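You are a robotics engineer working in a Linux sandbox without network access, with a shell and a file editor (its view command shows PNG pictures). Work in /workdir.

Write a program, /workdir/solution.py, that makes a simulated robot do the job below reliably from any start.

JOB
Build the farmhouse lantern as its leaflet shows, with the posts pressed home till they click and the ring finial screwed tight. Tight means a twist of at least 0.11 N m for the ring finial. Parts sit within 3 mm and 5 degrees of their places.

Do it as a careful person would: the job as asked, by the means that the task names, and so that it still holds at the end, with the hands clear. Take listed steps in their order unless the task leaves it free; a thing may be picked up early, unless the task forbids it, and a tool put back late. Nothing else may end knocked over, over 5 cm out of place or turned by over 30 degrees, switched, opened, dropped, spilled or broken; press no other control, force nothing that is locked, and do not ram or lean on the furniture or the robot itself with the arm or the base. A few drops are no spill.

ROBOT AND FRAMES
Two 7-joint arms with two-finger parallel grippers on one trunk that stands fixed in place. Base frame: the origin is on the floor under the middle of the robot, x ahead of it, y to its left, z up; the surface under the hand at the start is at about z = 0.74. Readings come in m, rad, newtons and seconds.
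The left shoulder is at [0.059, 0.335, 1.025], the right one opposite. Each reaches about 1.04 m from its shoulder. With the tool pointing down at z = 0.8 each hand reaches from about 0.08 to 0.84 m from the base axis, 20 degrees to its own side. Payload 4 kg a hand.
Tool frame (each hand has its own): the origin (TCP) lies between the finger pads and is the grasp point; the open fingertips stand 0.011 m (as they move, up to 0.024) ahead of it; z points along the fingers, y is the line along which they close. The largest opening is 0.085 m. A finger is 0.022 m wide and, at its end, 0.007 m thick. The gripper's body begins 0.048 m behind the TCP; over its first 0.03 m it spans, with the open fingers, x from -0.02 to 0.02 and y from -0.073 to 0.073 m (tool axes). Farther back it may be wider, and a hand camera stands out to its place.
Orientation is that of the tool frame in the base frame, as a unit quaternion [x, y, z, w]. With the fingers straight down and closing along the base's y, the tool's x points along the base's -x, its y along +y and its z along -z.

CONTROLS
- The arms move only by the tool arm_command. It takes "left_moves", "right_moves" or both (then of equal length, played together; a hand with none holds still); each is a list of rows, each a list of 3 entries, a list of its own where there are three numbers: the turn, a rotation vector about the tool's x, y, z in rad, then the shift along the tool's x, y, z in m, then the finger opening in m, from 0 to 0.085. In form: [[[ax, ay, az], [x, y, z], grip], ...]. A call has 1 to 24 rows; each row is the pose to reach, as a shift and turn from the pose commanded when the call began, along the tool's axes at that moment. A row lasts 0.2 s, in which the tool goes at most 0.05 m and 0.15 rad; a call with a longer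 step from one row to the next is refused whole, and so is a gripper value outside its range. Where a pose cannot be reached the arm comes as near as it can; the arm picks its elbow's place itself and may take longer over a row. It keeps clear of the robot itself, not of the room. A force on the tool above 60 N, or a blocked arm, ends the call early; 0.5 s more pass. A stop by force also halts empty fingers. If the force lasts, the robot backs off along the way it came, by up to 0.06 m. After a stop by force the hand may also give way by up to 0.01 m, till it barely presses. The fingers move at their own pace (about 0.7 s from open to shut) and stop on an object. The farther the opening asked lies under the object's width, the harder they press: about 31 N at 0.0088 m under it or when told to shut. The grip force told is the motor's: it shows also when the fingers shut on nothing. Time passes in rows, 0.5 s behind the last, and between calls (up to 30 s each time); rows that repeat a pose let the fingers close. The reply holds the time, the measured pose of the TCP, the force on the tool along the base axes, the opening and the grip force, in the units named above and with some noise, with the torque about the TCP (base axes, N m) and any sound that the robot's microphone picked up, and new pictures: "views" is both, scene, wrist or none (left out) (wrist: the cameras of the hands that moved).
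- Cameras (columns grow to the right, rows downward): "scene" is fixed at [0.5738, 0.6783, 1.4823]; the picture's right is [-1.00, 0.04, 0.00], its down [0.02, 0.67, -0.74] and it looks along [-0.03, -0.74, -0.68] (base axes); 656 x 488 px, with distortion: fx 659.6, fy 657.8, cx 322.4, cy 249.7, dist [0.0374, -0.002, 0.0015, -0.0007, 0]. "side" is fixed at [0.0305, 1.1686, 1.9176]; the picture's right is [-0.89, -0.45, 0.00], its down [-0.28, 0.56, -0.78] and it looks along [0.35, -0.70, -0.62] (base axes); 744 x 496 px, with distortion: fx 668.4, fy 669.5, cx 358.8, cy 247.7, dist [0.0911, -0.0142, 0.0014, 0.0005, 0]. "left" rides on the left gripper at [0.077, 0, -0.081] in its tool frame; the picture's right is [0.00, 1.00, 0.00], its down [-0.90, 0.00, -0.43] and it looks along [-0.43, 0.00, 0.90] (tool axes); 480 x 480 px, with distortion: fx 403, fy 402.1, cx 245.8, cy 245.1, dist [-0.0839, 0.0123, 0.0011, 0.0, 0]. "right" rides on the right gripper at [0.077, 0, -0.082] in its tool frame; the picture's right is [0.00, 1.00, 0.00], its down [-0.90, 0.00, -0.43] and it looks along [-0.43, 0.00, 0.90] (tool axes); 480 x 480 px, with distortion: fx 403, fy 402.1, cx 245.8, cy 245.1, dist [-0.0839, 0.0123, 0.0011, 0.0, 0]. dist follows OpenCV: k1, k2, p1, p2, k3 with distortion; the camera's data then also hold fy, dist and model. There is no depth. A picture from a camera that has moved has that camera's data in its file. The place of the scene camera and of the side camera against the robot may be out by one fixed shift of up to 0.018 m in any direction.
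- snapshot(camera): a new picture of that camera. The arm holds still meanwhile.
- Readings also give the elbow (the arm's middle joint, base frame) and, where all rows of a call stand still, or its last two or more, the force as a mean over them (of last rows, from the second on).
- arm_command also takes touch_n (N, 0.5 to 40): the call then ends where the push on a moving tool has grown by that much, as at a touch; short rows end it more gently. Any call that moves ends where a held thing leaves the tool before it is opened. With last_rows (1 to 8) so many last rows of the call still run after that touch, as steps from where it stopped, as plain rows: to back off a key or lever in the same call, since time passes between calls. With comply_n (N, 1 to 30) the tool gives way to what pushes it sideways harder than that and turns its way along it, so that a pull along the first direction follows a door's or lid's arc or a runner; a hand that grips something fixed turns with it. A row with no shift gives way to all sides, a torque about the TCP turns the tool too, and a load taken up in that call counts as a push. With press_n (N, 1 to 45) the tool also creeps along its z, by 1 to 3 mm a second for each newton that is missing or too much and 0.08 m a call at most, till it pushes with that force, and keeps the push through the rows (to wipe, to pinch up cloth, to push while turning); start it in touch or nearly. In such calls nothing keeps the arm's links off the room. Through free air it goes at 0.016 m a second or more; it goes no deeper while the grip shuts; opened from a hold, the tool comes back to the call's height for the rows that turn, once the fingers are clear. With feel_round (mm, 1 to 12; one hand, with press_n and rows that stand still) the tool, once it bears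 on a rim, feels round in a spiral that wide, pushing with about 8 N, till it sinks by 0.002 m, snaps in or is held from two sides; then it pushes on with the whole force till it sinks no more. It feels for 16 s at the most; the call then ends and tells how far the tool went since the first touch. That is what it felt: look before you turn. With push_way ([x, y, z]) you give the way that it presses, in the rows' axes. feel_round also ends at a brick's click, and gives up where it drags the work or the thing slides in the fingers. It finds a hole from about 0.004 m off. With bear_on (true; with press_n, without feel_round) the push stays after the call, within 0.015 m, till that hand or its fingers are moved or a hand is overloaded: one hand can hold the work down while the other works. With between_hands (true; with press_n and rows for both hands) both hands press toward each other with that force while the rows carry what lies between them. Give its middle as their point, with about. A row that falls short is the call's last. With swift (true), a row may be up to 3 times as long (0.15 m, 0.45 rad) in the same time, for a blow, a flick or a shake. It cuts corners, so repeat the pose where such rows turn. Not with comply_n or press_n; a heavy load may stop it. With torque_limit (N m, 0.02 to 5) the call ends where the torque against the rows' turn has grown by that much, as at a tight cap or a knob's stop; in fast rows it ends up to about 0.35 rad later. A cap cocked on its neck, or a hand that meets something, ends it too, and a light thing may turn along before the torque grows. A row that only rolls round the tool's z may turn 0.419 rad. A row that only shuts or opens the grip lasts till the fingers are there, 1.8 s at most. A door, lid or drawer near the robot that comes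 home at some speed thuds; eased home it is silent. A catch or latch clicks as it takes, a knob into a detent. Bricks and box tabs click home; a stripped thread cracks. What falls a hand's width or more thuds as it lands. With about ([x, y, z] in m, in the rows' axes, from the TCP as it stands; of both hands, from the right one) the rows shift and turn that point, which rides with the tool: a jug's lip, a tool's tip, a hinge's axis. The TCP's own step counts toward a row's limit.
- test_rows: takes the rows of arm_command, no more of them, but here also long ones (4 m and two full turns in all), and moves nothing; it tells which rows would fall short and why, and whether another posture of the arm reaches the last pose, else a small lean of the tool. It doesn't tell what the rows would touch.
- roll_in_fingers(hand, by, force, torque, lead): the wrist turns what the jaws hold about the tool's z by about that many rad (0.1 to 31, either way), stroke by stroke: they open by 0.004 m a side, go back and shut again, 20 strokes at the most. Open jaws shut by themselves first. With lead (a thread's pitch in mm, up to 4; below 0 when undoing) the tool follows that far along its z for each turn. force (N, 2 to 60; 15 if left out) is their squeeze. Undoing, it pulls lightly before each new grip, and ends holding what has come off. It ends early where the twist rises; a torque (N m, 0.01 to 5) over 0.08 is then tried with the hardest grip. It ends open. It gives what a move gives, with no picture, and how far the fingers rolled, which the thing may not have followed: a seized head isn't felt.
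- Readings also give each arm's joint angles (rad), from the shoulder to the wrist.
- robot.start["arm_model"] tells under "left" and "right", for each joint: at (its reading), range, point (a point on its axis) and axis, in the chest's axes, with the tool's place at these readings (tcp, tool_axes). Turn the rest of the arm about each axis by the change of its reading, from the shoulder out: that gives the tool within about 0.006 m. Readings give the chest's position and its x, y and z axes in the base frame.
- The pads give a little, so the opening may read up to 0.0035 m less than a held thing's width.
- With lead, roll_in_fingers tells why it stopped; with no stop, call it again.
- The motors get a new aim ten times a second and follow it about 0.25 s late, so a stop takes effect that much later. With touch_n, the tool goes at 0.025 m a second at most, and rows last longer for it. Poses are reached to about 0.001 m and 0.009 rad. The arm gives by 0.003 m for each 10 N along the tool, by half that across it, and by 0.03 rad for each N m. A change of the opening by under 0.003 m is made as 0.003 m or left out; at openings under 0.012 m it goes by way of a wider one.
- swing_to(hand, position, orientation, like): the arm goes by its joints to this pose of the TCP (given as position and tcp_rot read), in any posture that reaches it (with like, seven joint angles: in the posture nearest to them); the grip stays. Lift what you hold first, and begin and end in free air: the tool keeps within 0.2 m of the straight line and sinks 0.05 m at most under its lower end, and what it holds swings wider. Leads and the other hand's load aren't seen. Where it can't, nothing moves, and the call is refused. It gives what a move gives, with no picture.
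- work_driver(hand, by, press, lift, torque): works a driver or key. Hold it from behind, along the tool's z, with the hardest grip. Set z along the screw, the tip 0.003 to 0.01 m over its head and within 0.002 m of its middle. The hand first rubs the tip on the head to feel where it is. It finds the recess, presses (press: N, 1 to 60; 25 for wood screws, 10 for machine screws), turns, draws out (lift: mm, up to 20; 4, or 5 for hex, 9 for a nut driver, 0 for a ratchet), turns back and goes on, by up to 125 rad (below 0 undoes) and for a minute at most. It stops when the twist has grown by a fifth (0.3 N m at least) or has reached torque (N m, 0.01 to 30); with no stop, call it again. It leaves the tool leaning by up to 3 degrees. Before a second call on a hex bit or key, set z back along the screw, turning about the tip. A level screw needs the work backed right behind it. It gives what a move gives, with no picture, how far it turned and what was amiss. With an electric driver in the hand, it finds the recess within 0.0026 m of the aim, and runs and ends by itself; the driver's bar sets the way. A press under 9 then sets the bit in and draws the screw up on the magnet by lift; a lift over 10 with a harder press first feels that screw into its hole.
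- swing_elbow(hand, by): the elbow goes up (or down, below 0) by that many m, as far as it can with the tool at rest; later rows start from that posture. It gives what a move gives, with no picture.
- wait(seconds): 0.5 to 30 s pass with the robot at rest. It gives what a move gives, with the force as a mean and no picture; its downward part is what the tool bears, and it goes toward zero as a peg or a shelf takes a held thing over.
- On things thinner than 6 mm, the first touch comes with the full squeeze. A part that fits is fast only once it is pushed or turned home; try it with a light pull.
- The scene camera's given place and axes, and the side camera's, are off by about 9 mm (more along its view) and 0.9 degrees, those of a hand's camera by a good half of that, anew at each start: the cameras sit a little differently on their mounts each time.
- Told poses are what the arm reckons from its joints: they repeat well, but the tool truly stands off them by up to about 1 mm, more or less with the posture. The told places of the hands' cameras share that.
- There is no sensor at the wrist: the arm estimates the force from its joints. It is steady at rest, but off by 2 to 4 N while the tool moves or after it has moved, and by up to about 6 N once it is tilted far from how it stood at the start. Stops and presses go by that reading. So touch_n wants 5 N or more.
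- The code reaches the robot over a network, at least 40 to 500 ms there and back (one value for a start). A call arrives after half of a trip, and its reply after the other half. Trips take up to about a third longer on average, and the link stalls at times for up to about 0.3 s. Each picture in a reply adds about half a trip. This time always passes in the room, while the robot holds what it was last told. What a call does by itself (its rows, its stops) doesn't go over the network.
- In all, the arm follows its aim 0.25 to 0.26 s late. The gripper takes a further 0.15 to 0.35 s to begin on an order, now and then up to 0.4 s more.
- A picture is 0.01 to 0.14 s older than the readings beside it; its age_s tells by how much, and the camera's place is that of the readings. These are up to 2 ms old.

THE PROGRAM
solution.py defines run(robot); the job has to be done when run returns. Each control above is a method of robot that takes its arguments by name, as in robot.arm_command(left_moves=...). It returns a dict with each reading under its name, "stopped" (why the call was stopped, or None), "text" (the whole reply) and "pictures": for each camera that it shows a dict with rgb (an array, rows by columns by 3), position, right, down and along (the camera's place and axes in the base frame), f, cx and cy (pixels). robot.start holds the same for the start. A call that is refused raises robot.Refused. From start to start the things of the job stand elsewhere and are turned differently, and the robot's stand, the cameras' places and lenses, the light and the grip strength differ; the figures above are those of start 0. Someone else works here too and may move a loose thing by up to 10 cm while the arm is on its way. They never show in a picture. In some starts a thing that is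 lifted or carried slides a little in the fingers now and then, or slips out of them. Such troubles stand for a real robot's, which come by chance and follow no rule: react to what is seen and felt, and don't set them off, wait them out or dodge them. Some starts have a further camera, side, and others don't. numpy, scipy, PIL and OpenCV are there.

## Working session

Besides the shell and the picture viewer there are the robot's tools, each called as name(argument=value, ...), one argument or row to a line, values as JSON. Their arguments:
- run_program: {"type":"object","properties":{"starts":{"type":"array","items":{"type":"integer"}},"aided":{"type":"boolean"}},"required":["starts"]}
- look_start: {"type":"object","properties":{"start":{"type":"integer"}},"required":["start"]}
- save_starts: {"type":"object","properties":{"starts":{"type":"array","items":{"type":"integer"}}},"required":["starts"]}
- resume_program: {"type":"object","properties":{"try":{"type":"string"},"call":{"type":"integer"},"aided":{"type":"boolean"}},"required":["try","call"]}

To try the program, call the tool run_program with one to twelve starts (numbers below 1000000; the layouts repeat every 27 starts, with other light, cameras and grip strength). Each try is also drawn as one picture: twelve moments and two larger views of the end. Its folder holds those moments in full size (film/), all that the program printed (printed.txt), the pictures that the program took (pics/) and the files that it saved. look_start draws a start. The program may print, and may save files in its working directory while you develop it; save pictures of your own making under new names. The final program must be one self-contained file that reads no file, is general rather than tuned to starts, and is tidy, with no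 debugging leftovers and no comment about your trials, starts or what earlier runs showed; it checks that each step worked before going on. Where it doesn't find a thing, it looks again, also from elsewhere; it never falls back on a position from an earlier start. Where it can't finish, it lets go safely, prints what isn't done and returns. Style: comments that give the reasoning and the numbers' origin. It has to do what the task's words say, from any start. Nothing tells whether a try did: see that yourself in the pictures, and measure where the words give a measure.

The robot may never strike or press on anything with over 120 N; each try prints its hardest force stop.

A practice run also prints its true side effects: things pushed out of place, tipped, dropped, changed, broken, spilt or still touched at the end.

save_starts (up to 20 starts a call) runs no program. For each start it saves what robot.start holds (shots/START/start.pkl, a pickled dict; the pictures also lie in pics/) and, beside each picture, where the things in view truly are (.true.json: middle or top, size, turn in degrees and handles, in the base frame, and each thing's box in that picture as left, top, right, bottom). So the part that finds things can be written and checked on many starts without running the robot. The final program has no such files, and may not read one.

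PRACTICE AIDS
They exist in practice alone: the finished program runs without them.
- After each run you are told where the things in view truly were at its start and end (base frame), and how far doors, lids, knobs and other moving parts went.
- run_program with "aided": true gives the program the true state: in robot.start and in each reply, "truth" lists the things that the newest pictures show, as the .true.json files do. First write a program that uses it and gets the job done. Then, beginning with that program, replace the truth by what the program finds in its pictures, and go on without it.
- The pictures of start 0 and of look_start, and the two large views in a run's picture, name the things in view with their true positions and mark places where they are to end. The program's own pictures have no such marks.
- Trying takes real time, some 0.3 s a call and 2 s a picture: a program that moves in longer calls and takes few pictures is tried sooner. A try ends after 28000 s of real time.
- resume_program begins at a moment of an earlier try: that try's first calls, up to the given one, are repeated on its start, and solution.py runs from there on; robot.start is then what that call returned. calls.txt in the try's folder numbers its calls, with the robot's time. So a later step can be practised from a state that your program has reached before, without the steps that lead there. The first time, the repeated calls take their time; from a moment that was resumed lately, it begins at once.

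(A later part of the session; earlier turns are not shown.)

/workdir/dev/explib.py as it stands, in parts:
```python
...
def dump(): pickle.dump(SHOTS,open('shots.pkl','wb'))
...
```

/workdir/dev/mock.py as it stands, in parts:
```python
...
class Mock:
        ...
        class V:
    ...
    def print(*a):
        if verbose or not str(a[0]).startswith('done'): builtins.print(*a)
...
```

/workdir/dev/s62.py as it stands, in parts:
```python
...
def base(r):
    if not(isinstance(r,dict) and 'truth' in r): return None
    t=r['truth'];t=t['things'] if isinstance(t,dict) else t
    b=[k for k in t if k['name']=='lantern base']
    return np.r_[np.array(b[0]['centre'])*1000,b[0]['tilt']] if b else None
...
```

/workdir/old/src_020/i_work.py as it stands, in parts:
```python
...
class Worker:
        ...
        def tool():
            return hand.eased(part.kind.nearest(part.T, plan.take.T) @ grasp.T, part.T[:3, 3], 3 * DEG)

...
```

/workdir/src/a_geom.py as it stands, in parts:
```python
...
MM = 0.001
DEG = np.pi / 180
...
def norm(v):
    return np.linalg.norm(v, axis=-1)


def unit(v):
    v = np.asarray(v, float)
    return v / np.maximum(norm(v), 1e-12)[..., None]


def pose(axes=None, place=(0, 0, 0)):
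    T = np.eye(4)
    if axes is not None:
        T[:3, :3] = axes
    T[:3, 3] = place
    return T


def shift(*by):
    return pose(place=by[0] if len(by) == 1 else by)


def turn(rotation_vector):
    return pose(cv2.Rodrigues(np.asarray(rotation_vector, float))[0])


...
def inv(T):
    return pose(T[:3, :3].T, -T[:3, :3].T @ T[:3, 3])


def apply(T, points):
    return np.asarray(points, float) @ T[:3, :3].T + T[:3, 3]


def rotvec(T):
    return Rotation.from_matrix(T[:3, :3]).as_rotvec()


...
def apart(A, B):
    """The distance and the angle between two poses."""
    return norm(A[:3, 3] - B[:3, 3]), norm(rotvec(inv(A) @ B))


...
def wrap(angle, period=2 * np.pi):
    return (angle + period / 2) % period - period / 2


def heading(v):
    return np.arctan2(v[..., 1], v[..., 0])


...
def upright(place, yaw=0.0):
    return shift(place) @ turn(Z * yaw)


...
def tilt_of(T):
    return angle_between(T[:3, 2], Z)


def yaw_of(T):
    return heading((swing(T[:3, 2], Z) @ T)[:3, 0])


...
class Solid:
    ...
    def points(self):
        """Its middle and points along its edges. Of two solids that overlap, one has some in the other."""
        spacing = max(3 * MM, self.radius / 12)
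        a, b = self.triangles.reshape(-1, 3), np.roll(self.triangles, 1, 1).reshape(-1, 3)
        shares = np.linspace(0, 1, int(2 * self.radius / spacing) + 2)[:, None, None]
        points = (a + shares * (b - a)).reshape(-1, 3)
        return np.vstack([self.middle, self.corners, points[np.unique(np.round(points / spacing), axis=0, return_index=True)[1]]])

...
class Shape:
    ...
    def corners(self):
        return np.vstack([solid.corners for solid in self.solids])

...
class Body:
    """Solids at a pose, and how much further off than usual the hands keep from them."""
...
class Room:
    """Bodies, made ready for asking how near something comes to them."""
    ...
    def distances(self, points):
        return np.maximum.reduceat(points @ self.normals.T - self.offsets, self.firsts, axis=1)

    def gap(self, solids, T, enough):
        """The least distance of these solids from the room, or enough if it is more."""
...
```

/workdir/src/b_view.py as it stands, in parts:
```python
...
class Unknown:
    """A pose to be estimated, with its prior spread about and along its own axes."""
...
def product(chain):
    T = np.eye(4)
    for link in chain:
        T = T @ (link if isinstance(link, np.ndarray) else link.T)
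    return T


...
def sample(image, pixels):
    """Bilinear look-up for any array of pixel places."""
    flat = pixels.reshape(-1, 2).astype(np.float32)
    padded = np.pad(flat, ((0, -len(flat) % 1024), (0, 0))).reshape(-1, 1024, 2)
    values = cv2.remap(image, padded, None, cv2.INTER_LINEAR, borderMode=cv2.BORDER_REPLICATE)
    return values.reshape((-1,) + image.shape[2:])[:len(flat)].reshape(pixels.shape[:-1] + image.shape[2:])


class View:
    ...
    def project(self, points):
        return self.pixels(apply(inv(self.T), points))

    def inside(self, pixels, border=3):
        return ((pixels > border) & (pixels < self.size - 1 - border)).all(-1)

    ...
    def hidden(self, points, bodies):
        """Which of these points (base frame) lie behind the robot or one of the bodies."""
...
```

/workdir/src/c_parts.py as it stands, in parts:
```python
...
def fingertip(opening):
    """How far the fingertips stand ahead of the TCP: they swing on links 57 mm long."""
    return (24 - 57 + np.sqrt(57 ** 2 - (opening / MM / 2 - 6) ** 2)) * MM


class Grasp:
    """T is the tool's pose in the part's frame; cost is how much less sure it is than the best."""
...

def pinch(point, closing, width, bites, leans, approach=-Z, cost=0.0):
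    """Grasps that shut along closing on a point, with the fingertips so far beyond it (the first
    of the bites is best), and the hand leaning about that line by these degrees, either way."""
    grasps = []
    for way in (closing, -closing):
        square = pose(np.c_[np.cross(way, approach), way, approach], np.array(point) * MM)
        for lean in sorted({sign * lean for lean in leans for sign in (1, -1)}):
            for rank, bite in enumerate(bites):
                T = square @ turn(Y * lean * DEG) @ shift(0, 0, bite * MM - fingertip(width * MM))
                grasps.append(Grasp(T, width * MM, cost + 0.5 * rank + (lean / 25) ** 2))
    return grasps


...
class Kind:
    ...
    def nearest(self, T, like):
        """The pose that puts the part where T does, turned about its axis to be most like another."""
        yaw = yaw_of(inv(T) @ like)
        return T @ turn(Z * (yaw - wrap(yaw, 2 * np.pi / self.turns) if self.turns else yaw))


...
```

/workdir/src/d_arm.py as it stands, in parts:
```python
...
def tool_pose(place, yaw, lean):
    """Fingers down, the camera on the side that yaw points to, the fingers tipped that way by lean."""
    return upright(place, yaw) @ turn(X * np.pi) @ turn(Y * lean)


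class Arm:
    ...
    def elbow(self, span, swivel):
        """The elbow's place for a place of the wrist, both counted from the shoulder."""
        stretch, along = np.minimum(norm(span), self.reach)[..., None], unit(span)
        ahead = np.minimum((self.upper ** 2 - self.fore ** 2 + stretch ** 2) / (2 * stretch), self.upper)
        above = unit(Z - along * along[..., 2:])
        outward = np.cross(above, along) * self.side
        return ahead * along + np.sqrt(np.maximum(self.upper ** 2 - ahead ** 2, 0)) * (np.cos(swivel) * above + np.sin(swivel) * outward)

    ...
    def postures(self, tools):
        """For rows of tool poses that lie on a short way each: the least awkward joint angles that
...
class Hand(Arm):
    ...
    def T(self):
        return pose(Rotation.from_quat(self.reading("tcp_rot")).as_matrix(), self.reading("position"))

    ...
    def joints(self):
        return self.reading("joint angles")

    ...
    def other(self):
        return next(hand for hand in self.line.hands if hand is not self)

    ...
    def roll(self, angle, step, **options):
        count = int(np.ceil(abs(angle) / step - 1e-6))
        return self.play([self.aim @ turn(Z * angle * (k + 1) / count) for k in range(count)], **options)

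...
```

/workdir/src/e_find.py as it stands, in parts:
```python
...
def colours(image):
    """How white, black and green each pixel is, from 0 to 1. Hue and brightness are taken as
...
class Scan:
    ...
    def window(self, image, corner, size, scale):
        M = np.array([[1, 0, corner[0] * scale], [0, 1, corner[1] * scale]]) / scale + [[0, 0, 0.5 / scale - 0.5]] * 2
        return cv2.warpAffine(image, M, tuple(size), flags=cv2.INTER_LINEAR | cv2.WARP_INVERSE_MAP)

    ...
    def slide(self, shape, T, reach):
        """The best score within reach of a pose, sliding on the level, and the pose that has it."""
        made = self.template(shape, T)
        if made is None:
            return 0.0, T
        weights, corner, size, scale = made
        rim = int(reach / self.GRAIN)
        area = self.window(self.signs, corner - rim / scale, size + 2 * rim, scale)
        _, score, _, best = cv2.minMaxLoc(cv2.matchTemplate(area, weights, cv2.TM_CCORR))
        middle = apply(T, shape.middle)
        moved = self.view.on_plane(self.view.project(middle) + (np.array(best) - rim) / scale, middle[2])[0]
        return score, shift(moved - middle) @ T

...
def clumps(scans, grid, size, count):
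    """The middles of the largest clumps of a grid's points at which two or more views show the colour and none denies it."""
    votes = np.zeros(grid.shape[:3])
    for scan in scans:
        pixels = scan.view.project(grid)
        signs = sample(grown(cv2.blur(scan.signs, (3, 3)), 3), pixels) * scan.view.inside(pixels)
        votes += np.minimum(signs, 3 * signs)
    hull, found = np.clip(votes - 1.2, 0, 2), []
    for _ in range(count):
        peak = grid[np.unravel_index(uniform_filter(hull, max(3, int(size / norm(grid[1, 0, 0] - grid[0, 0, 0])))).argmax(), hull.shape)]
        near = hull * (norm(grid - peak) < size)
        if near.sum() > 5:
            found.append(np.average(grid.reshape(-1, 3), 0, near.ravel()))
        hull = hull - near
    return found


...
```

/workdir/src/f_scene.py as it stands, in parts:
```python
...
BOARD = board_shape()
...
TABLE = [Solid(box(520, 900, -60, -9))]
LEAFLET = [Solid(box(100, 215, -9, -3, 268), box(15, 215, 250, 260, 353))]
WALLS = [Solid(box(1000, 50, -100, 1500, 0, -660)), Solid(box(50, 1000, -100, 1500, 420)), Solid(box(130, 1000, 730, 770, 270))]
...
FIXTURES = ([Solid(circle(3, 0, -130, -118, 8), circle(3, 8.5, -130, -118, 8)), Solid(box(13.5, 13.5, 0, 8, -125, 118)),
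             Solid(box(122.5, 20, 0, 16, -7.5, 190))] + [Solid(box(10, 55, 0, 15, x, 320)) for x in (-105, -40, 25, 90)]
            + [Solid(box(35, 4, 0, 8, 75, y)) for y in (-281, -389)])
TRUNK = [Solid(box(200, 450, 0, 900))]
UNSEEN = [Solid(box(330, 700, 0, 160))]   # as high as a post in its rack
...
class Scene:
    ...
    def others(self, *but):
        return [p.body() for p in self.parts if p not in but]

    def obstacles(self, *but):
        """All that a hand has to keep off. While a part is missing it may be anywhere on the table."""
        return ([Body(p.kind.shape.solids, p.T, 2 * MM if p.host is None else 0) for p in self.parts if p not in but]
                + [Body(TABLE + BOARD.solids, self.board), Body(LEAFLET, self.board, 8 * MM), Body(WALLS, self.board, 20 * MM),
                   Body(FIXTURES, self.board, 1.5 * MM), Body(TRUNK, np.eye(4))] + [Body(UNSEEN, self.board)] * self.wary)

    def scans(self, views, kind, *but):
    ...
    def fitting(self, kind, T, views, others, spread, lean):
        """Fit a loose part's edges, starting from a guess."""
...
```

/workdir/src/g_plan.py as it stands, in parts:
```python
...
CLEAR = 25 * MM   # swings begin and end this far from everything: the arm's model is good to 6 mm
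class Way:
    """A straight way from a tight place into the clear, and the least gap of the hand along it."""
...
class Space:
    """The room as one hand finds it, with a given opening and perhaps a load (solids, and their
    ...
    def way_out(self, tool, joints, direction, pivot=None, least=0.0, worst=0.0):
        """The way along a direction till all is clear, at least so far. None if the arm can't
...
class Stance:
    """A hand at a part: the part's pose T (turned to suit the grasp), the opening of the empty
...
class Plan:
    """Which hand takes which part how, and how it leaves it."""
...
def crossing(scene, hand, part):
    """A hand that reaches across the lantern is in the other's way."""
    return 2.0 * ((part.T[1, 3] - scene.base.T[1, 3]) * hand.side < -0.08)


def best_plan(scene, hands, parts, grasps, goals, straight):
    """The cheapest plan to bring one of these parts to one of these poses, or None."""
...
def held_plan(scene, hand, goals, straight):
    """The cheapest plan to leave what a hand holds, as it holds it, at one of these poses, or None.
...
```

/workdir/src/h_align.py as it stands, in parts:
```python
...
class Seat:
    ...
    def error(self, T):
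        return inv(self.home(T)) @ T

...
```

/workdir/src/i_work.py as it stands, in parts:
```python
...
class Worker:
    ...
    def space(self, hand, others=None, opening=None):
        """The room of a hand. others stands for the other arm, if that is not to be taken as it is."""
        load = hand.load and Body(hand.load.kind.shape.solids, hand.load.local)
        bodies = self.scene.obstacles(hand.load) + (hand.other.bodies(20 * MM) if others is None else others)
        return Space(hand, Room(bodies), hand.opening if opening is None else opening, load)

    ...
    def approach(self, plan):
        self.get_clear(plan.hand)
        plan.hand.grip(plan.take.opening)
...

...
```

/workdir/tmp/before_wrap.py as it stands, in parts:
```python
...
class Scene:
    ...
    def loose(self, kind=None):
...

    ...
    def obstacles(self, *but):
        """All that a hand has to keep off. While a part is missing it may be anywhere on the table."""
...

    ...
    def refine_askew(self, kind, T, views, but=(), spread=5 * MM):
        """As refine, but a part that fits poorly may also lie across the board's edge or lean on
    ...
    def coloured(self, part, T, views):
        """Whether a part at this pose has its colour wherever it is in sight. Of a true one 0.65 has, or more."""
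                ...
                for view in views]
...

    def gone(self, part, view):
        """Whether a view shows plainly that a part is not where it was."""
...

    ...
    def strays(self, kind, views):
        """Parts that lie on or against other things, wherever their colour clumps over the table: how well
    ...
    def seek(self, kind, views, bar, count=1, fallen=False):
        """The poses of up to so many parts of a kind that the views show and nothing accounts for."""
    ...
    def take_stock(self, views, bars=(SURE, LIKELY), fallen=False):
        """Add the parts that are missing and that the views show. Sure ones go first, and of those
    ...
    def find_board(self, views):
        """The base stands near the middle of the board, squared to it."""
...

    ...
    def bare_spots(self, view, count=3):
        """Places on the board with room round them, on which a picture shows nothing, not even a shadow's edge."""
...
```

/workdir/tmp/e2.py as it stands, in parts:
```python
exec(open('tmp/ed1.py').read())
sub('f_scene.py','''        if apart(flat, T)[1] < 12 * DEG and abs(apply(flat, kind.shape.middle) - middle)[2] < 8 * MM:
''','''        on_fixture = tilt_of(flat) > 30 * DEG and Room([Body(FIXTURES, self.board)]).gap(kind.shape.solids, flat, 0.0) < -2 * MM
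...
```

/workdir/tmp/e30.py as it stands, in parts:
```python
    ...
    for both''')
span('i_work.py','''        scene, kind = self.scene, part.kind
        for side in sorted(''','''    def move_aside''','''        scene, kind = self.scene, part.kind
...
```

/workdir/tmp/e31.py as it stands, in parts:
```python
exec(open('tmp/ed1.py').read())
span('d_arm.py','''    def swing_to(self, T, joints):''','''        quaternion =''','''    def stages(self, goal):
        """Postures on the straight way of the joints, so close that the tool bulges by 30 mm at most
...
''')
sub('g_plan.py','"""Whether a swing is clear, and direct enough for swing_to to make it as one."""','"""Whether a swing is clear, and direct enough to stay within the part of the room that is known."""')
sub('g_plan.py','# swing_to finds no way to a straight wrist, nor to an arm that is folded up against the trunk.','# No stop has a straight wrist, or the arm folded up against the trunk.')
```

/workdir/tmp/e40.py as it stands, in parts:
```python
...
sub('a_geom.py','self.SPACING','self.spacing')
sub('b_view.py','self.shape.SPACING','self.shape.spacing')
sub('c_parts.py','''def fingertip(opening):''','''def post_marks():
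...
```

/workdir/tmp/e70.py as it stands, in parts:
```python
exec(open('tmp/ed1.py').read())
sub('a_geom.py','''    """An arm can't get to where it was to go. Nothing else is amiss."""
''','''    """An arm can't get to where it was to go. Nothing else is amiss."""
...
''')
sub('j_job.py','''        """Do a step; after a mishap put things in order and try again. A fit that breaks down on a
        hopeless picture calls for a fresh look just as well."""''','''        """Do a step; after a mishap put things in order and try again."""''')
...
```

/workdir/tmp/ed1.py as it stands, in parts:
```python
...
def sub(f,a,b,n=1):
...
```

```bash
cd /workdir && cat > tmp/wrap.py <<'E'
"""Break lines over 120 chars inside brackets, at the best comma / keyword / operator, with visual indent."""
import io,tokenize,glob,ast
LIM=120
def toks(src): return [t for t in tokenize.generate_tokens(io.StringIO(src).readline)]
def once(src,skip):
    lines=src.split('\n');T=toks(src)
    for n,line in enumerate(lines,1):
        if len(line)<=LIM or line in skip: continue
        stack=[];cands=[];prev=None
        for t in T:
            if t.start[0]>n: break
            if t.start[0]==n and prev is not None and prev.end[0]==n and stack and t.type not in (tokenize.NL,tokenize.NEWLINE,tokenize.COMMENT):
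                col=stack[-1];kind=None
                if t.string in('for',) : kind=0
                elif t.string=='if': kind=0.4
                elif t.string in('and','or'): kind=0.5
                elif prev.string==',' and t.string not in ')]}': kind=1
                elif t.string in('+','-') and prev.end[1]<t.start[1] and line[t.end[1]]==' ': kind=1.3
                elif t.string in('@','*','&') and line[t.end[1]]==' ': kind=2.5
                if kind is not None and prev.end[1]<=LIM and col+len(line)-t.start[1]<=LIM and t.start[1]-col>8:
                    cands.append((3*len(stack)+kind-t.start[1]/200,prev.end[1],t.start[1],col))
            if t.type==tokenize.OP and t.string in '([{': stack.append(t.end[1])
            elif t.type==tokenize.OP and t.string in ')]}': stack.pop()
            prev=t
        if not cands: skip.add(line);continue
        _,a,b,col=min(cands)
        lines[n-1]=line[:a]+'\n'+' '*col+line[b:]
        return '\n'.join(lines)
    return None
for f in sorted(glob.glob('/workdir/src/*.py')):
    src=open(f).read();skip=set();old=ast.dump(ast.parse(src))
    while (new:=once(src,skip)) is not None: src=new
    assert ast.dump(ast.parse(src))==old
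    open(f.replace('/src/','/tmp/wrapped/'),'w').write(src)
    for s in skip: print('LEFT',f[-12:],s)
E
mkdir -p tmp/wrapped && python3 tmp/wrap.py && diff -r src tmp/wrapped | grep "^>" | cut -c3-
```

```text
LEFT c/c_parts.py # A post that lies close beside something is lifted by an end, or with the hand tipped sideways: it rolls to suit the pads.
LEFT rc/e_find.py         peak = grid[np.unravel_index(uniform_filter(hull, max(3, int(size / norm(grid[1, 0, 0] - grid[0, 0, 0])))).argmax(), hull.shape)]
LEFT rc/e_find.py     """The middles of the largest clumps of a grid's points at which two or more views show the colour and none denies it."""
        return np.vstack([self.middle, self.corners,
                          points[np.unique(np.round(points / spacing), axis=0, return_index=True)[1]]])
            rows = np.c_[(loop + ahead / 2) * MM, unit(ahead), faces[0], faces[1], np.zeros(count),
                         np.full(count, self.dark)]
        self.offsets = np.concatenate([solid.offsets - solid.normals @ back[:3, 3] + padding
                                       for solid, back, padding in self.items])
            close = min(other.distance(apply(M, solids[i].points)).min(),
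                        solids[i].distance(apply(inv(M), other.points)).min())
    return [inv(k) if isinstance(k, np.ndarray) else k.of if isinstance(k, Inverse) else Inverse(k)
            for k in chain[::-1]]
        self.grain = max(1.0, shape.leaves
                         * view.focal[0] / max(product(chain)[2, 3], 0.05))   # pixels that count as one
            step = np.linalg.solve(J.T @ (J * robust[:, None]) + np.diag(prior),
                                   J.T @ (robust * offsets) - prior * away)
        s.solid([(x, sign * y, 64.5 + y * 54.5 / 35.5 + z) for x in (2, -2) for y in (35.5, -35.5)
                 for z in (6.4, -6.4)])
        leant = shift(sign * corner * MM, 0, bite * MM) @ turn(Y * sign * lean) @ shift(sign * 11 * MM, 0,
                                                                                        -fingertip(width * MM))
        grasps += [Grasp(pose(np.c_[np.cross(way, approach), way, approach], np.array(point) * MM) @ leant, width * MM,
                         cost + 0.5 * rank + 2 * lean)
BY_END = [grasp for z, width in ((-13, 11.5), (143, 8))
          for grasp in pinch((0, 0, z), Y, width, (4,), (0, 10), X, cost=4)]
BY_BAR = [grasp for point,
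          closing in [((0, 0, z), Z) for z in (5, 124)] + [((0, y, z), Y) for y in (40.5, -40.5) for z in (50, 80)]
ACROSS = [grasp for skew, way in SKEWS.items()
          for grasp in pinch(RING, way, 42.6, (4, 3, 2), (0, 9, 18), Y, cost=1 + abs(skew) / 30)]
BY_RIM = [grasp for skew, way in SKEWS.items()
          for grasp in nip(RING, way, 42.6, (4, 3), FAR[1:], Y, cost=2 + abs(skew) / 30)]
                   link(19.5, side, knuckle, (13.2, -77.5)), link(14, side, heel, crank),
                   link(19.5, side, crank, (30, -84))]
        Solid([(x, y, z) for y in (15, -15)
               for x, z in ((37, -125), (37, -112), (64, -90), (89, -79), (100, -101), (75, -115))]),
        self.parked = self.postures(tool_pose((0.36, self.side * 0.41, 1.1), self.side * 15 * DEG,
                                              10 * DEG)[None, None])[0][0, 0]
        return ahead * along + np.sqrt(np.maximum(self.upper ** 2 - ahead ** 2, 0)) * (np.cos(swivel) * above
                                                                                       + np.sin(swivel) * outward)
        too_bent = np.arccos((unit(span - self.elbow(span, 0.0))
                              * tools[..., :3, 2]).sum(-1).clip(-1, 1)) - self.limits[5] + 0.14
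        R = Rotation.from_rotvec((unit(axis) * lean[..., None]).reshape(-1, 3)).as_matrix().reshape(tools.shape[:-2]
                                                                                                    + (3, 3))
        view = View(picture, [tool, self.mount],
                    [Body(finger_solids(int(round(self.opening / MM))), tool)] + self.other.bodies())
            reply = self.line.call("swing_to", hand=self.name, position=T[:3, 3].tolist(),
                                   orientation=quaternion.tolist(), like=joints.tolist())
    black = np.maximum(ramp(light, -0.85, -1.15),
                       no_wood * ramp(light, -0.42 + 0.15 * no_table, -0.62 + 0.15 * no_table))
    return {"white": white * (1 - green), "black": black * (1 - green), "green": green,
            "any": np.maximum.reduce([white, black, green])}
    covered = sum((silhouette(view, body.solids, body.T, view.size) for body in bodies),
                  np.zeros(view.size[::-1], np.uint8))
        return (self.window(self.signs, corner - rim / scale, size + 2 * rim,
                            scale) > 0).sum() > 0.45 * (weights > 0).sum()
    best = best_of([placed(pose(axes, centre) @ shift(-shape.middle), reach)
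                    for axes in Rotation.random(600, dice).as_matrix()])
        best += best_of([placed(upright(centre, yaw * DEG) @ rest @ shift(-shape.middle), reach)
                         for yaw in range(0, 360, 8)])[:2]
WALLS = [Solid(box(1000, 50, -100, 1500, 0, -660)), Solid(box(50, 1000, -100, 1500, 420)),
         Solid(box(130, 1000, 730, 770, 270))]
                + [Body(TABLE + BOARD.solids, self.board), Body(LEAFLET, self.board, 8 * MM),
                   Body(WALLS, self.board, 20 * MM),
                   Body(FIXTURES, self.board, 1.5 * MM), Body(TRUNK, np.eye(4))]
                + [Body(UNSEEN, self.board)] * self.wary)
        on_board = (np.abs(apply(inv(self.board),
                                 corners)[:, :2]) < BOARD.corners.max(0)[:2]).all(1) | (self.base is None)
                        found += sorted((scan.slide(shape, T, 0.6 * self.CELL) for T in turned),
                                        key=lambda f: -f[0])[:2]
        return norm(apply(A, kind.shape.middle) - apply(B, kind.shape.middle)) < distance and apart(kind.nearest(A, B),
                                                                                                    B)[1] < angle
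        return Fit(product(chain), agreement(sights, 1.5),
                   sum(sight.vote.sum() for sight in sights if len(sight.samples)))
        on_fixture = tilt_of(flat) > 30 * DEG and Room([Body(FIXTURES, self.board)]).gap(kind.shape.solids, flat,
                                                                                         0.0) < -2 * MM
            return max((self.fitting(kind, S, views, others, 4 * MM, 8 * DEG) for S in starts),
                       key=lambda found: found.edges)
            best = max([best] + [self.refine(kind, T @ turn(Z * by * DEG), views, but, spread) for by in (30, -30)],
                       key=lambda found: found.edges)
        seen = [sample(view.colours[part.kind.colour], view.project(points))[~view.hidden(points, self.others(part))
                                                                             & view.inside(view.project(points))]
        return share > 0.6 and score < 0.2 and self.fitting(part.kind, part.T, [view], self.others(part), 2 * MM,
                                                            2 * DEG).edges < 0.35
            return room.gap(shape.solids, T,
                            20 * MM) < 8 * MM and room.distances(apply(T, shape.corners)).min() > -8 * MM
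            fits = [self.fitting(kind, T, views, others, 4 * MM, 6 * DEG)
                    for T in starts if len(kind.rests) > 1 or T[2, 2] > 0]
        grid = lattice(*(np.arange(low, high, 8 * MM)
                         for low, high in ((0.25, x + 0.25), (-0.6, 0.6), (z - 5 * MM, z + 0.26))))
        fits = [self.stray(kind, views, scans, centre, max(24 * MM, 0.3 * size))
                for centre in clumps(scans, grid, size, 3)]
        return [(verdict(scans, kind.shape, found.T)[0], found.edges - 0.08, found.T)
                for found in fits if found and found.edges > 0.6]
        fits = [self.refine(kind, self.resting(kind, T), views)
                for T in self.guesses(kind, scans, rests, self.board[:3, 3], 0.65)[:2 * count + 3]]
        judged = [(score + edges, T)
                  for score, edges, T in judged if score > 0.45 and edges > 0.35 and score + edges > bar]
            if all(Room([Body(kind.shape.solids, other)]).gap(kind.shape.solids, T, MM) > -MM
                   for other in known + found):
        near = [Sight(View(view.picture, view.chain), PADS, [Inverse(mounts[view.hand]), pads[view.hand]])
                for view in views]
        board = Unknown(upright(self.base.T[:3, 3] - 24 * MM * Z, wrap(yaw_of(self.base.T), np.pi / 2))
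                        @ shift(20 * MM * X),
        yield from self.guesses(kind, self.scans(views, kind, *built), [turn(Z * (yaw_of(here) - np.pi / 4))],
                                here[:3, 3], 0.1)[:12]
                      for part, chain in chains.items() if part.kind.colour == "white"
                      for view, eye in zip(views, eyes)]
        grid = apply(self.board,
                     [(x, y, 0) for x in np.arange(-0.12, 0.121, 0.02) for y in np.arange(-0.38, 0.381, 0.02)])
        cost = sample(edges, pixels).max(1) / 0.03 + np.maximum(0.07 - room, 0) / 0.008 + np.maximum(grid[:, 0] - 0.6,
                                                                                                     0) / 0.06
        chance = np.random.default_rng(0).normal((0, -0.3, 0, 0.2, 0, 0, 0), (0.2, 0.15, 0.1, 0.2, 0.2, 0.3, 0.2),
                                                 (8, 7))
            moved = [shift(-back, 0, up) @ tool
                     for back, up in ((0, 0.06), (0, 0.12), (0, 0.2), (0.15, 0.1), (0.2, 0.2))]
            back = Space(self.hand, self.within, opening).way_out(tool, joints, -tool[:3, 2], least=70 * MM,
                                                                  worst=0.8 * MM)
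                up = Space(self.hand, self.without, grasp.width, load).way_out(tool, joints, Z, self.pivot,
                                                                               worst=0.8 * MM)
            choices += [(crossing(scene, hand, part) + grasp.cost, origin.strains[g].min() + end.strains[g].min(), g,
                         part, origin, end)
        pairs += [(a[0] + b[0], both, a, b, spin) for a in firsts for b in seconds
                  for spin in kind.spins[::1 if kind.turns else 3]]
                return Space(hand, room, open_[k]).way_out(tools[k], joints[k], -tools[k][:3, 2], least=70 * MM,
                                                           worst=worst)
            back = way(0, giver, taker, 0.0, 2 * MM) and way(1, taker, giver, 0.0, 2 * MM) and way(1, taker, giver,
                                                                                                   20 * MM, -np.inf)
                return (Plan(giver, part, first, take,
                             Stance(T, open_[0], None, Way(tools[:1], joints[0], CLEAR), 0.0)),
        return norm(error[:2, 3]) < max(2.5 * MM, self.kind.play
                                        + 1.5 * MM) and abs(error[2, 3]) < 2.8 * MM and norm(rotvec(error)) < 4.5 * DEG
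                self.chains[other] = self.chains[other.anchor] + [inv(other.anchor.T) @ other.T,
                                                                  Unknown(np.eye(4), *sigmas)]
        bodies = {part: Body(part.kind.shape.solids, product(self.chains.get(part, [part.T])))
                  for part in self.scene.parts}
    moves = np.array([along * down + aside * np.cross(Y, down) for along in np.arange(-9, 36, 1.5)
                      for aside in np.arange(-12, 13, 1.5)]) * MM
                found = maps[rows, columns,
                             np.rint(heading(sight.normal[some]) * 8 / np.pi).astype(int) % 8] * view.inside(pixels)
        if all(norm(apply(T, part.kind.shape.corners) - apply(other, part.kind.shape.corners)).max() > 5 * MM
               for other in grips):
    return grips[:count] + [grip @ turn_about(RING * MM, Y * by * DEG)
                            for by in (-30, -20, -10, 10, 20, 30) if part.kind is FINIAL]
        tools = [hand.aimed(target, distance + 0.05 * d, (yaw + 20 * y) * DEG, (lean + 10 * n) * DEG)
                 for d, y, n in changes]
        clear = (choice for choice in self.reachable(hand, tools, (changes ** 2).sum(1))
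                 if space.gap(*choice[1:]) >= CLEAR)
        self.travel(plan.hand, plan.take.back.tools[-1], plan.take.back.joints,
                    make_room=plan.part.host not in self.hands)
        sites = [Site(hand, kind, kind.lifts, part.T, 20 * MM, scene.obstacles(part))
                 for hand in self.hands if not part.host]
                goals = [scene.resting(kind, shift(spot) @ T @ shift(-kind.shape.middle)) for spot in spots
                         for T in poses]
                plan = held_plan(scene, part.host, goals,
                                 10 * MM) if part.host else best_plan(scene, self.hands, [part], lifts, goals, 10 * MM)
            if viewpoint and (apart(viewpoint[0], observer.T)[0] < 2 * MM
                              or self.post(observer, *viewpoint, make_room=False)):
        heights = np.r_[np.linspace(kind.entry + 0.5 * MM, past, 6), np.arange(past, 3 * MM, -20 * MM)[1:],
                        np.arange(min(3 * MM, past), -9 * MM, -1.5 * MM)]
        part.host.play([shift(aside * (height >= past)) @ self.holding(part, seat, height) for height in heights],
                       touch_n=TOUCH)
        sites = [Site(hand, FINIAL, ASTRIDE, finial.T, 0.0, self.scene.obstacles(finial), cant=2)
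                 for hand in self.hands]
        plans = [Plan(site.hand, finial, grasp, stance, stance) for site in sites
                 for _, grasp, stance in site.workable(2)]
                stopped = hand.roll(min(self.STROKE_END - hand.rolled, 120 * DEG), 5 * DEG, press_n=force,
                                    torque_limit=limit)
```

```bash
cd /workdir && cp -r src old/src_prewrap && cat > tmp/e71.py <<'E'
exec(open('tmp/ed1.py').read())
sub('a_geom.py','''        return np.vstack([self.middle, self.corners, points[np.unique(np.round(points / spacing), axis=0, return_index=True)[1]]])
''','''        distinct = np.unique(np.round(points / spacing), axis=0, return_index=True)[1]
        return np.vstack([self.middle, self.corners, points[distinct]])
''')
sub('b_view.py','''        self.grain = max(1.0, shape.leaves * view.focal[0] / max(product(chain)[2, 3], 0.05))   # pixels that count as one
''','''        depth = max(product(chain)[2, 3], 0.05)
        self.grain = max(1.0, shape.leaves * view.focal[0] / depth)   # pixels that count as one
''')
sub('c_parts.py','''        leant = shift(sign * corner * MM, 0, bite * MM) @ turn(Y * sign * lean) @ shift(sign * 11 * MM, 0, -fingertip(width * MM))
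        grasps += [Grasp(pose(np.c_[np.cross(way, approach), way, approach], np.array(point) * MM) @ leant, width * MM, cost + 0.5 * rank + 2 * lean)
                   for way in (closing, -closing) if lean or sign > 0]
''','''        leant = (shift(sign * corner * MM, 0, bite * MM) @ turn(Y * sign * lean)
                 @ shift(sign * 11 * MM, 0, -fingertip(width * MM)))
        grasps += [Grasp(square_to(point, way, approach) @ leant, width * MM, cost + 0.5 * rank + 2 * lean)
                   for way in (closing, -closing) if lean or sign > 0]
''')
sub('c_parts.py','''def pinch(point, closing,''','''def square_to(point, closing, approach):
    """The tool's pose at a point, with the fingers along approach."""
    return pose(np.c_[np.cross(closing, approach), closing, approach], np.array(point) * MM)


def pinch(point, closing,''')
sub('c_parts.py','''        square = pose(np.c_[np.cross(way, approach), way, approach], np.array(point) * MM)
''','''        square = square_to(point, way, approach)
''')
sub('c_parts.py','''# A post that lies close beside something is lifted by an end, or with the hand tipped sideways: it rolls to suit the pads.
''','''# A post that lies close beside something is lifted by an end, or with the hand tipped sideways:
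# it rolls to suit the pads.
''')
sub('c_parts.py','''BY_BAR = [grasp for point, closing in [((0, 0, z), Z) for z in (5, 124)] + [((0, y, z), Y) for y in (40.5, -40.5) for z in (50, 80)]
''','''BARS = [((0, 0, z), Z) for z in (5, 124)] + [((0, y, z), Y) for y in (40.5, -40.5) for z in (50, 80)]
BY_BAR = [grasp for point, closing in BARS
''')
sub('d_arm.py','''        self.parked = self.postures(tool_pose((0.36, self.side * 0.41, 1.1), self.side * 15 * DEG, 10 * DEG)[None, None])[0][0, 0]
''','''        aside = tool_pose((0.36, self.side * 0.41, 1.1), self.side * 15 * DEG, 10 * DEG)
        self.parked = self.postures(aside[None, None])[0][0, 0]
''')
sub('d_arm.py','''        return ahead * along + np.sqrt(np.maximum(self.upper ** 2 - ahead ** 2, 0)) * (np.cos(swivel) * above + np.sin(swivel) * outward)
''','''        across = np.sqrt(np.maximum(self.upper ** 2 - ahead ** 2, 0))
        return ahead * along + across * (np.cos(swivel) * above + np.sin(swivel) * outward)
''')
sub('d_arm.py','''        too_bent = np.arccos((unit(span - self.elbow(span, 0.0)) * tools[..., :3, 2]).sum(-1).clip(-1, 1)) - self.limits[5] + 0.14
''','''        forearm = unit(span - self.elbow(span, 0.0))
        too_bent = np.arccos((forearm * tools[..., :3, 2]).sum(-1).clip(-1, 1)) - self.limits[5] + 0.14
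''')
sub('d_arm.py','''        R = Rotation.from_rotvec((unit(axis) * lean[..., None]).reshape(-1, 3)).as_matrix().reshape(tools.shape[:-2] + (3, 3))
''','''        turns = Rotation.from_rotvec((unit(axis) * lean[..., None]).reshape(-1, 3))
        R = turns.as_matrix().reshape(tools.shape[:-2] + (3, 3))
''')
sub('e_find.py','''        return (self.window(self.signs, corner - rim / scale, size + 2 * rim, scale) > 0).sum() > 0.45 * (weights > 0).sum()
''','''        area = self.window(self.signs, corner - rim / scale, size + 2 * rim, scale)
        return (area > 0).sum() > 0.45 * (weights > 0).sum()
''')
sub('e_find.py','''    """The middles of the largest clumps of a grid's points at which two or more views show the colour and none denies it."""
''','''    """The middles of the largest clumps of a grid's points at which two or more views show the
    colour and none denies it."""
''')
sub('e_find.py','''    hull, found = np.clip(votes - 1.2, 0, 2), []
''','''    hull, found = np.clip(votes - 1.2, 0, 2), []
    cells = max(3, int(size / norm(grid[1, 0, 0] - grid[0, 0, 0])))
''')
sub('e_find.py','''uniform_filter(hull, max(3, int(size / norm(grid[1, 0, 0] - grid[0, 0, 0])))).argmax()''','''uniform_filter(hull, cells).argmax()''')
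sub('f_scene.py','''        return ([Body(p.kind.shape.solids, p.T, 2 * MM if p.host is None else 0) for p in self.parts if p not in but]
                + [Body(TABLE + BOARD.solids, self.board), Body(LEAFLET, self.board, 8 * MM), Body(WALLS, self.board, 20 * MM),
                   Body(FIXTURES, self.board, 1.5 * MM), Body(TRUNK, np.eye(4))] + [Body(UNSEEN, self.board)] * self.wary)
''','''        parts = [Body(p.kind.shape.solids, p.T, 2 * MM if p.host is None else 0) for p in self.parts if p not in but]
        fixed = [Body(TABLE + BOARD.solids, self.board), Body(LEAFLET, self.board, 8 * MM),
                 Body(WALLS, self.board, 20 * MM), Body(FIXTURES, self.board, 1.5 * MM), Body(TRUNK, np.eye(4))]
        return parts + fixed + [Body(UNSEEN, self.board)] * self.wary
''')
sub('f_scene.py','''        on_board = (np.abs(apply(inv(self.board), corners)[:, :2]) < BOARD.corners.max(0)[:2]).all(1) | (self.base is None)
''','''        across = np.abs(apply(inv(self.board), corners)[:, :2])
        on_board = (across < BOARD.corners.max(0)[:2]).all(1) | (self.base is None)
''')
sub('f_scene.py','''        return norm(apply(A, kind.shape.middle) - apply(B, kind.shape.middle)) < distance and apart(kind.nearest(A, B), B)[1] < angle
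''','''        return (norm(apply(A, kind.shape.middle) - apply(B, kind.shape.middle)) < distance
                and apart(kind.nearest(A, B), B)[1] < angle)
''')
sub('f_scene.py','''        on_fixture = tilt_of(flat) > 30 * DEG and Room([Body(FIXTURES, self.board)]).gap(kind.shape.solids, flat, 0.0) < -2 * MM
''','''        on_fixture = (tilt_of(flat) > 30 * DEG
                      and Room([Body(FIXTURES, self.board)]).gap(kind.shape.solids, flat, 0.0) < -2 * MM)
''')
sub('f_scene.py','''        seen = [sample(view.colours[part.kind.colour], view.project(points))[~view.hidden(points, self.others(part)) & view.inside(view.project(points))]
                for view in views]
''','''        seen = []
        for view in views:
            pixels = view.project(points)
            in_sight = ~view.hidden(points, self.others(part)) & view.inside(pixels)
            seen.append(sample(view.colours[part.kind.colour], pixels)[in_sight])
''')
sub('f_scene.py','''        return share > 0.6 and score < 0.2 and self.fitting(part.kind, part.T, [view], self.others(part), 2 * MM, 2 * DEG).edges < 0.35
''','''        return (share > 0.6 and score < 0.2
                and self.fitting(part.kind, part.T, [view], self.others(part), 2 * MM, 2 * DEG).edges < 0.35)
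''')
sub('f_scene.py','''            return room.gap(shape.solids, T, 20 * MM) < 8 * MM and room.distances(apply(T, shape.corners)).min() > -8 * MM
''','''            return (room.gap(shape.solids, T, 20 * MM) < 8 * MM
                    and room.distances(apply(T, shape.corners)).min() > -8 * MM)
''')
sub('f_scene.py','''        board = Unknown(upright(self.base.T[:3, 3] - 24 * MM * Z, wrap(yaw_of(self.base.T), np.pi / 2)) @ shift(20 * MM * X),
                        [1e-4, 1e-4, 3 * DEG], [20 * MM, 20 * MM, 1e-4])
''','''        under_base = upright(self.base.T[:3, 3] - 24 * MM * Z, wrap(yaw_of(self.base.T), np.pi / 2))
        board = Unknown(under_base @ shift(20 * MM * X), [1e-4, 1e-4, 3 * DEG], [20 * MM, 20 * MM, 1e-4])
''')
sub('f_scene.py','''        cost = sample(edges, pixels).max(1) / 0.03 + np.maximum(0.07 - room, 0) / 0.008 + np.maximum(grid[:, 0] - 0.6, 0) / 0.06
''','''        cost = (sample(edges, pixels).max(1) / 0.03 + np.maximum(0.07 - room, 0) / 0.008
                + np.maximum(grid[:, 0] - 0.6, 0) / 0.06)
''')
sub('g_plan.py','''        chance = np.random.default_rng(0).normal((0, -0.3, 0, 0.2, 0, 0, 0), (0.2, 0.15, 0.1, 0.2, 0.2, 0.3, 0.2), (8, 7))
''','''        dice = np.random.default_rng(0)
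        chance = dice.normal((0, -0.3, 0, 0.2, 0, 0, 0), (0.2, 0.15, 0.1, 0.2, 0.2, 0.3, 0.2), (8, 7))
''')
sub('g_plan.py','''            back = Space(self.hand, self.within, opening).way_out(tool, joints, -tool[:3, 2], least=70 * MM, worst=0.8 * MM)
            if back:
                up = Space(self.hand, self.without, grasp.width, load).way_out(tool, joints, Z, self.pivot, worst=0.8 * MM)
''','''            empty = Space(self.hand, self.within, opening)
            if back := empty.way_out(tool, joints, -tool[:3, 2], least=70 * MM, worst=0.8 * MM):
                laden = Space(self.hand, self.without, grasp.width, load)
                up = laden.way_out(tool, joints, Z, self.pivot, worst=0.8 * MM)
''')
sub('g_plan.py','''            choices += [(crossing(scene, hand, part) + grasp.cost, origin.strains[g].min() + end.strains[g].min(), g, part, origin, end)
                        for end in ends for g, grasp in enumerate(grasps)]
''','''            choices += [(crossing(scene, hand, part) + grasp.cost, origin.strains[g].min() + end.strains[g].min(),
                         g, part, origin, end) for end in ends for g, grasp in enumerate(grasps)]
''')
sub('g_plan.py','''                return Space(hand, room, open_[k]).way_out(tools[k], joints[k], -tools[k][:3, 2], least=70 * MM, worst=worst)

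            back = way(0, giver, taker, 0.0, 2 * MM) and way(1, taker, giver, 0.0, 2 * MM) and way(1, taker, giver, 20 * MM, -np.inf)
            if back:
                return (Plan(giver, part, first, take, Stance(T, open_[0], None, Way(tools[:1], joints[0], CLEAR), 0.0)),
''','''                space = Space(hand, room, open_[k])
                return space.way_out(tools[k], joints[k], -tools[k][:3, 2], least=70 * MM, worst=worst)

            back = (way(0, giver, taker, 0.0, 2 * MM) and way(1, taker, giver, 0.0, 2 * MM)
                    and way(1, taker, giver, 20 * MM, -np.inf))
            if back:
                offer = Stance(T, open_[0], None, Way(tools[:1], joints[0], CLEAR), 0.0)
                return (Plan(giver, part, first, take, offer),
''')
sub('h_align.py','''        return norm(error[:2, 3]) < max(2.5 * MM, self.kind.play + 1.5 * MM) and abs(error[2, 3]) < 2.8 * MM and norm(rotvec(error)) < 4.5 * DEG
''','''        return (norm(error[:2, 3]) < max(2.5 * MM, self.kind.play + 1.5 * MM) and abs(error[2, 3]) < 2.8 * MM
                and norm(rotvec(error)) < 4.5 * DEG)
''')
sub('h_align.py','''                self.chains[other] = self.chains[other.anchor] + [inv(other.anchor.T) @ other.T, Unknown(np.eye(4), *sigmas)]
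''','''                links = [inv(other.anchor.T) @ other.T, Unknown(np.eye(4), *sigmas)]
                self.chains[other] = self.chains[other.anchor] + links
''')
sub('h_align.py','''                found = maps[rows, columns, np.rint(heading(sight.normal[some]) * 8 / np.pi).astype(int) % 8] * view.inside(pixels)
''','''                directions = np.rint(heading(sight.normal[some]) * 8 / np.pi).astype(int) % 8
                found = maps[rows, columns, directions] * view.inside(pixels)
''')
sub('i_work.py','''                plan = held_plan(scene, part.host, goals, 10 * MM) if part.host else best_plan(scene, self.hands, [part], lifts, goals, 10 * MM)
''','''                plan = (held_plan(scene, part.host, goals, 10 * MM) if part.host
                        else best_plan(scene, self.hands, [part], lifts, goals, 10 * MM))
''')
sub('j_job.py','''                stopped = hand.roll(min(self.STROKE_END - hand.rolled, 120 * DEG), 5 * DEG, press_n=force, torque_limit=limit)
''','''                angle = min(self.STROKE_END - hand.rolled, 120 * DEG)
                stopped = hand.roll(angle, 5 * DEG, press_n=force, torque_limit=limit)
''')
E
python3 tmp/e71.py && python3 tmp/wrap.py && cp tmp/wrapped/*.py src/ && ./build.sh && awk 'length>120' solution.py; ls dev; cat dev/h.py | head -40; ls shots | head -50 | tr '\n' ' '
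```

```text
3030 solution.py
c1.py
calls.py
collect.py
d1.py
explib.py
force.py
h.py
lay.py
layouts.pkl
lg
m2.py
m3.py
m4.py
mkexp.py
mock.py
mont.py
p1.py
pic.py
pp.py
ref.py
replay.py
res.py
rl.py
s1.py
s10.py
s11.py
s12.py
s13.py
s14.py
s15.py
s16.py
s17.py
s18.py
s19.py
s2.py
s20.py
s21.py
s22.py
s23.py
s24.py
s25.py
s26.py
s27.py
s28.py
s29.py
s3.py
s30.py
s31.py
s32.py
s33.py
s34.py
s35.py
s36.py
s37.py
s38.py
s39.py
s4.py
s40.py
s41.py
s42.py
s43.py
s44.py
s45.py
s46.py
s47.py
s48.py
s49.py
s5.py
s50.py
s51.py
s52.py
s53.py
s54.py
s55.py
s56.py
s57.py
s58.py
s59.py
s6.py
s60.py
s61.py
s62.py
s63.py
s64.py
s7.py
s8.py
s9.py
show.py
show1.py
snap.py
snapcode.py
t1.py
t2.py
t3.py
t4.py
t5.py
t6.py
t7.py
t8.py
t9.py
w1.py
wrap.py
x1.py
x2.py
import sys,pickle,glob,time
import numpy as np
np.set_printoptions(precision=3,suppress=True,linewidth=170)
for _f in sorted(glob.glob('/workdir/src/[a-z]_*.py')): exec(compile(open(_f).read(),_f,'exec'),globals())
from PIL import Image
def six(T): s=to_six(T); return np.r_[s[:3]/DEG,s[3:]/MM]
def draw(view,sights,scale=2,crop=None,gamma=0.8,rgb=None):
    im=(255*((view.picture['rgb'] if rgb is None else rgb)/255.)**gamma).astype(np.uint8)
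    im=cv2.resize(im,None,fx=scale,fy=scale,interpolation=cv2.INTER_CUBIC)
    pts=[]
    for s in sights:
        if s.view is not view or not len(s.samples): continue
        s.measure(2.2)
        for a,o,c in zip(s.at,s.offset,s.clear):
            col=(0,255,0) if abs(o)<1.2 and c>0.25 else (255,0,0)
            cv2.circle(im,tuple(np.round(((a+0.5)*scale-0.5)*16).astype(int)),12,col,-1,cv2.LINE_AA,4)
        pts.append(s.at)
    if crop=='auto' and pts:
        p=np.vstack(pts);lo=np.maximum(p.min(0)-12,0).astype(int);hi=(p.max(0)+12).astype(int);crop=(lo[0],lo[1],hi[0],hi[1])
    if crop and crop!='auto': im=im[crop[1]*scale:crop[3]*scale,crop[0]*scale:crop[2]*scale]
    return im
def save(ims,cols=None,path='/workdir/tmp/a.png',maxw=1900):
    cols=cols or len(ims); rows=[]
    for k in range(0,len(ims),cols):
        r=ims[k:k+cols];H=max(o.shape[0] for o in r)
        rows.append(np.hstack([np.pad(o,((0,H-o.shape[0]+2),(0,2),(0,0))) for o in r]))
    W=max(r.shape[1] for r in rows)
    M=np.vstack([np.pad(r,((0,0),(0,W-r.shape[1]),(0,0))) for r in rows])
    f=min(1,maxw/M.shape[1],1500/M.shape[0])
    if f<1: M=cv2.resize(M,None,fx=f,fy=f,interpolation=cv2.INTER_AREA)
    Image.fromarray(M).save(path)
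class Still:
    Refused=RuntimeError
    def __init__(s,start): s.start=start
TRUE={'base':'lantern base','candle holder':'candle holder','wreath':'boxwood candle ring','candle':'pillar candle','post':'corner post','panel':'cross panel','top frame':'top frame','roof':'lantern roof','disc':'roof disc','ring finial':'ring finial'}
def versus(kind,T,truth):
    c=apply(T,kind.shape.middle);L=[t for t in truth if t['name']==TRUE[kind.name]]
    if not L: return 'no truth'
    t=min(L,key=lambda t:norm(np.array(t['centre'])-c))
    return f"{kind.name:13s} d {np.round((c-t['centre'])*1000,1)} tilt {tilt_of(T)/DEG:.1f}/{t['tilt']} yaw {wrap(yaw_of(T)/DEG-t['yaw'],90) if kind.turns else 0:.1f}"
0 1 10 11 12 13 14 15 16 17 18 19 2 20 21 22 23 24 25 26 3 4 5 6 7 8 9 
```

```bash
cd /workdir && cat > tmp/equiv.py <<'E'
import pickle,glob,numpy as np,hashlib
def load(p):
    g={'__name__':'m'};exec(compile(open(p).read(),p,'exec'),g);return g
START=pickle.load(open('/workdir/shots/3/start.pkl','rb'))
class Still:
    Refused=RuntimeError
    start=START
def probe(g):
    out=[];W=g['Builder'](Still());sc=W.scene;V=W.first_views
    for k in ('HOLDER','WREATH','CANDLE','POST','PANEL','FRAME','ROOF','DISC','FINIAL'):
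        K=g[k];out+=[np.array([x.T for x in K.lifts]),np.array([x.cost for x in K.lifts]),np.vstack([s.points for s in K.shape.solids]),K.shape.samples]
    out.append(W.left.parked)
    B=sc.seek(g['BASE'],V,0.3);out+=B
    sc.base=g['Part'](g['BASE'],B[0] if B else g['shift'](0.6,0,0.773));sc.parts.append(sc.base);sc.find_board(V);out.append(sc.board)
    sc.take_stock(V,[sc.POSSIBLE]);print([p.kind.name for p in sc.parts])
    for p in sc.loose():
        out+=[p.T,np.array(sc.coloured(p,p.T,V)),np.array(sc.gone(p,V[0])),sc.refine_askew(p.kind,p.T,V,[p]).T]
    p=sc.loose()[0];out+=g['slid_grips'](V,p,g['inv'](V[0].chain[0])@p.T,5)
    out+=sc.bare_spots(V[0]);sc.parts.remove(p);out+=[s[2] for s in sc.strays(p.kind,V)]
    out+=[np.array([b.padding for b in sc.obstacles()])]
    return out
a,b=probe(load('/workdir/tmp/before_wrap.py')),probe(load('/workdir/solution.py'))
print(len(a),len(b),all(np.array_equal(x,y) for x,y in zip(a,b)))
E
(OMP_NUM_THREADS=1 python3 tmp/equiv.py > tmp/eq.txt 2>&1 &); OMP_NUM_THREADS=1 python3 dev/mock.py "[12,19,7]"; cat tmp/eq.txt
```

```text
layout 12 t 957 swings 145 short rows 21 ['approach', 'grip', 'play', 'call'] cpu 38
layout 19 t 947 swings 149 short rows 0  cpu 32
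layout 7 t 994 swings 170 short rows 0  cpu 29
['base', 'roof', 'wreath', 'candle', 'panel', 'panel', 'panel', 'panel', 'post', 'post', 'candle holder', 'disc', 'ring finial']
['base', 'roof', 'wreath', 'candle', 'panel', 'panel', 'panel', 'panel', 'post', 'post', 'candle holder', 'disc', 'ring finial']
96 96 True
```

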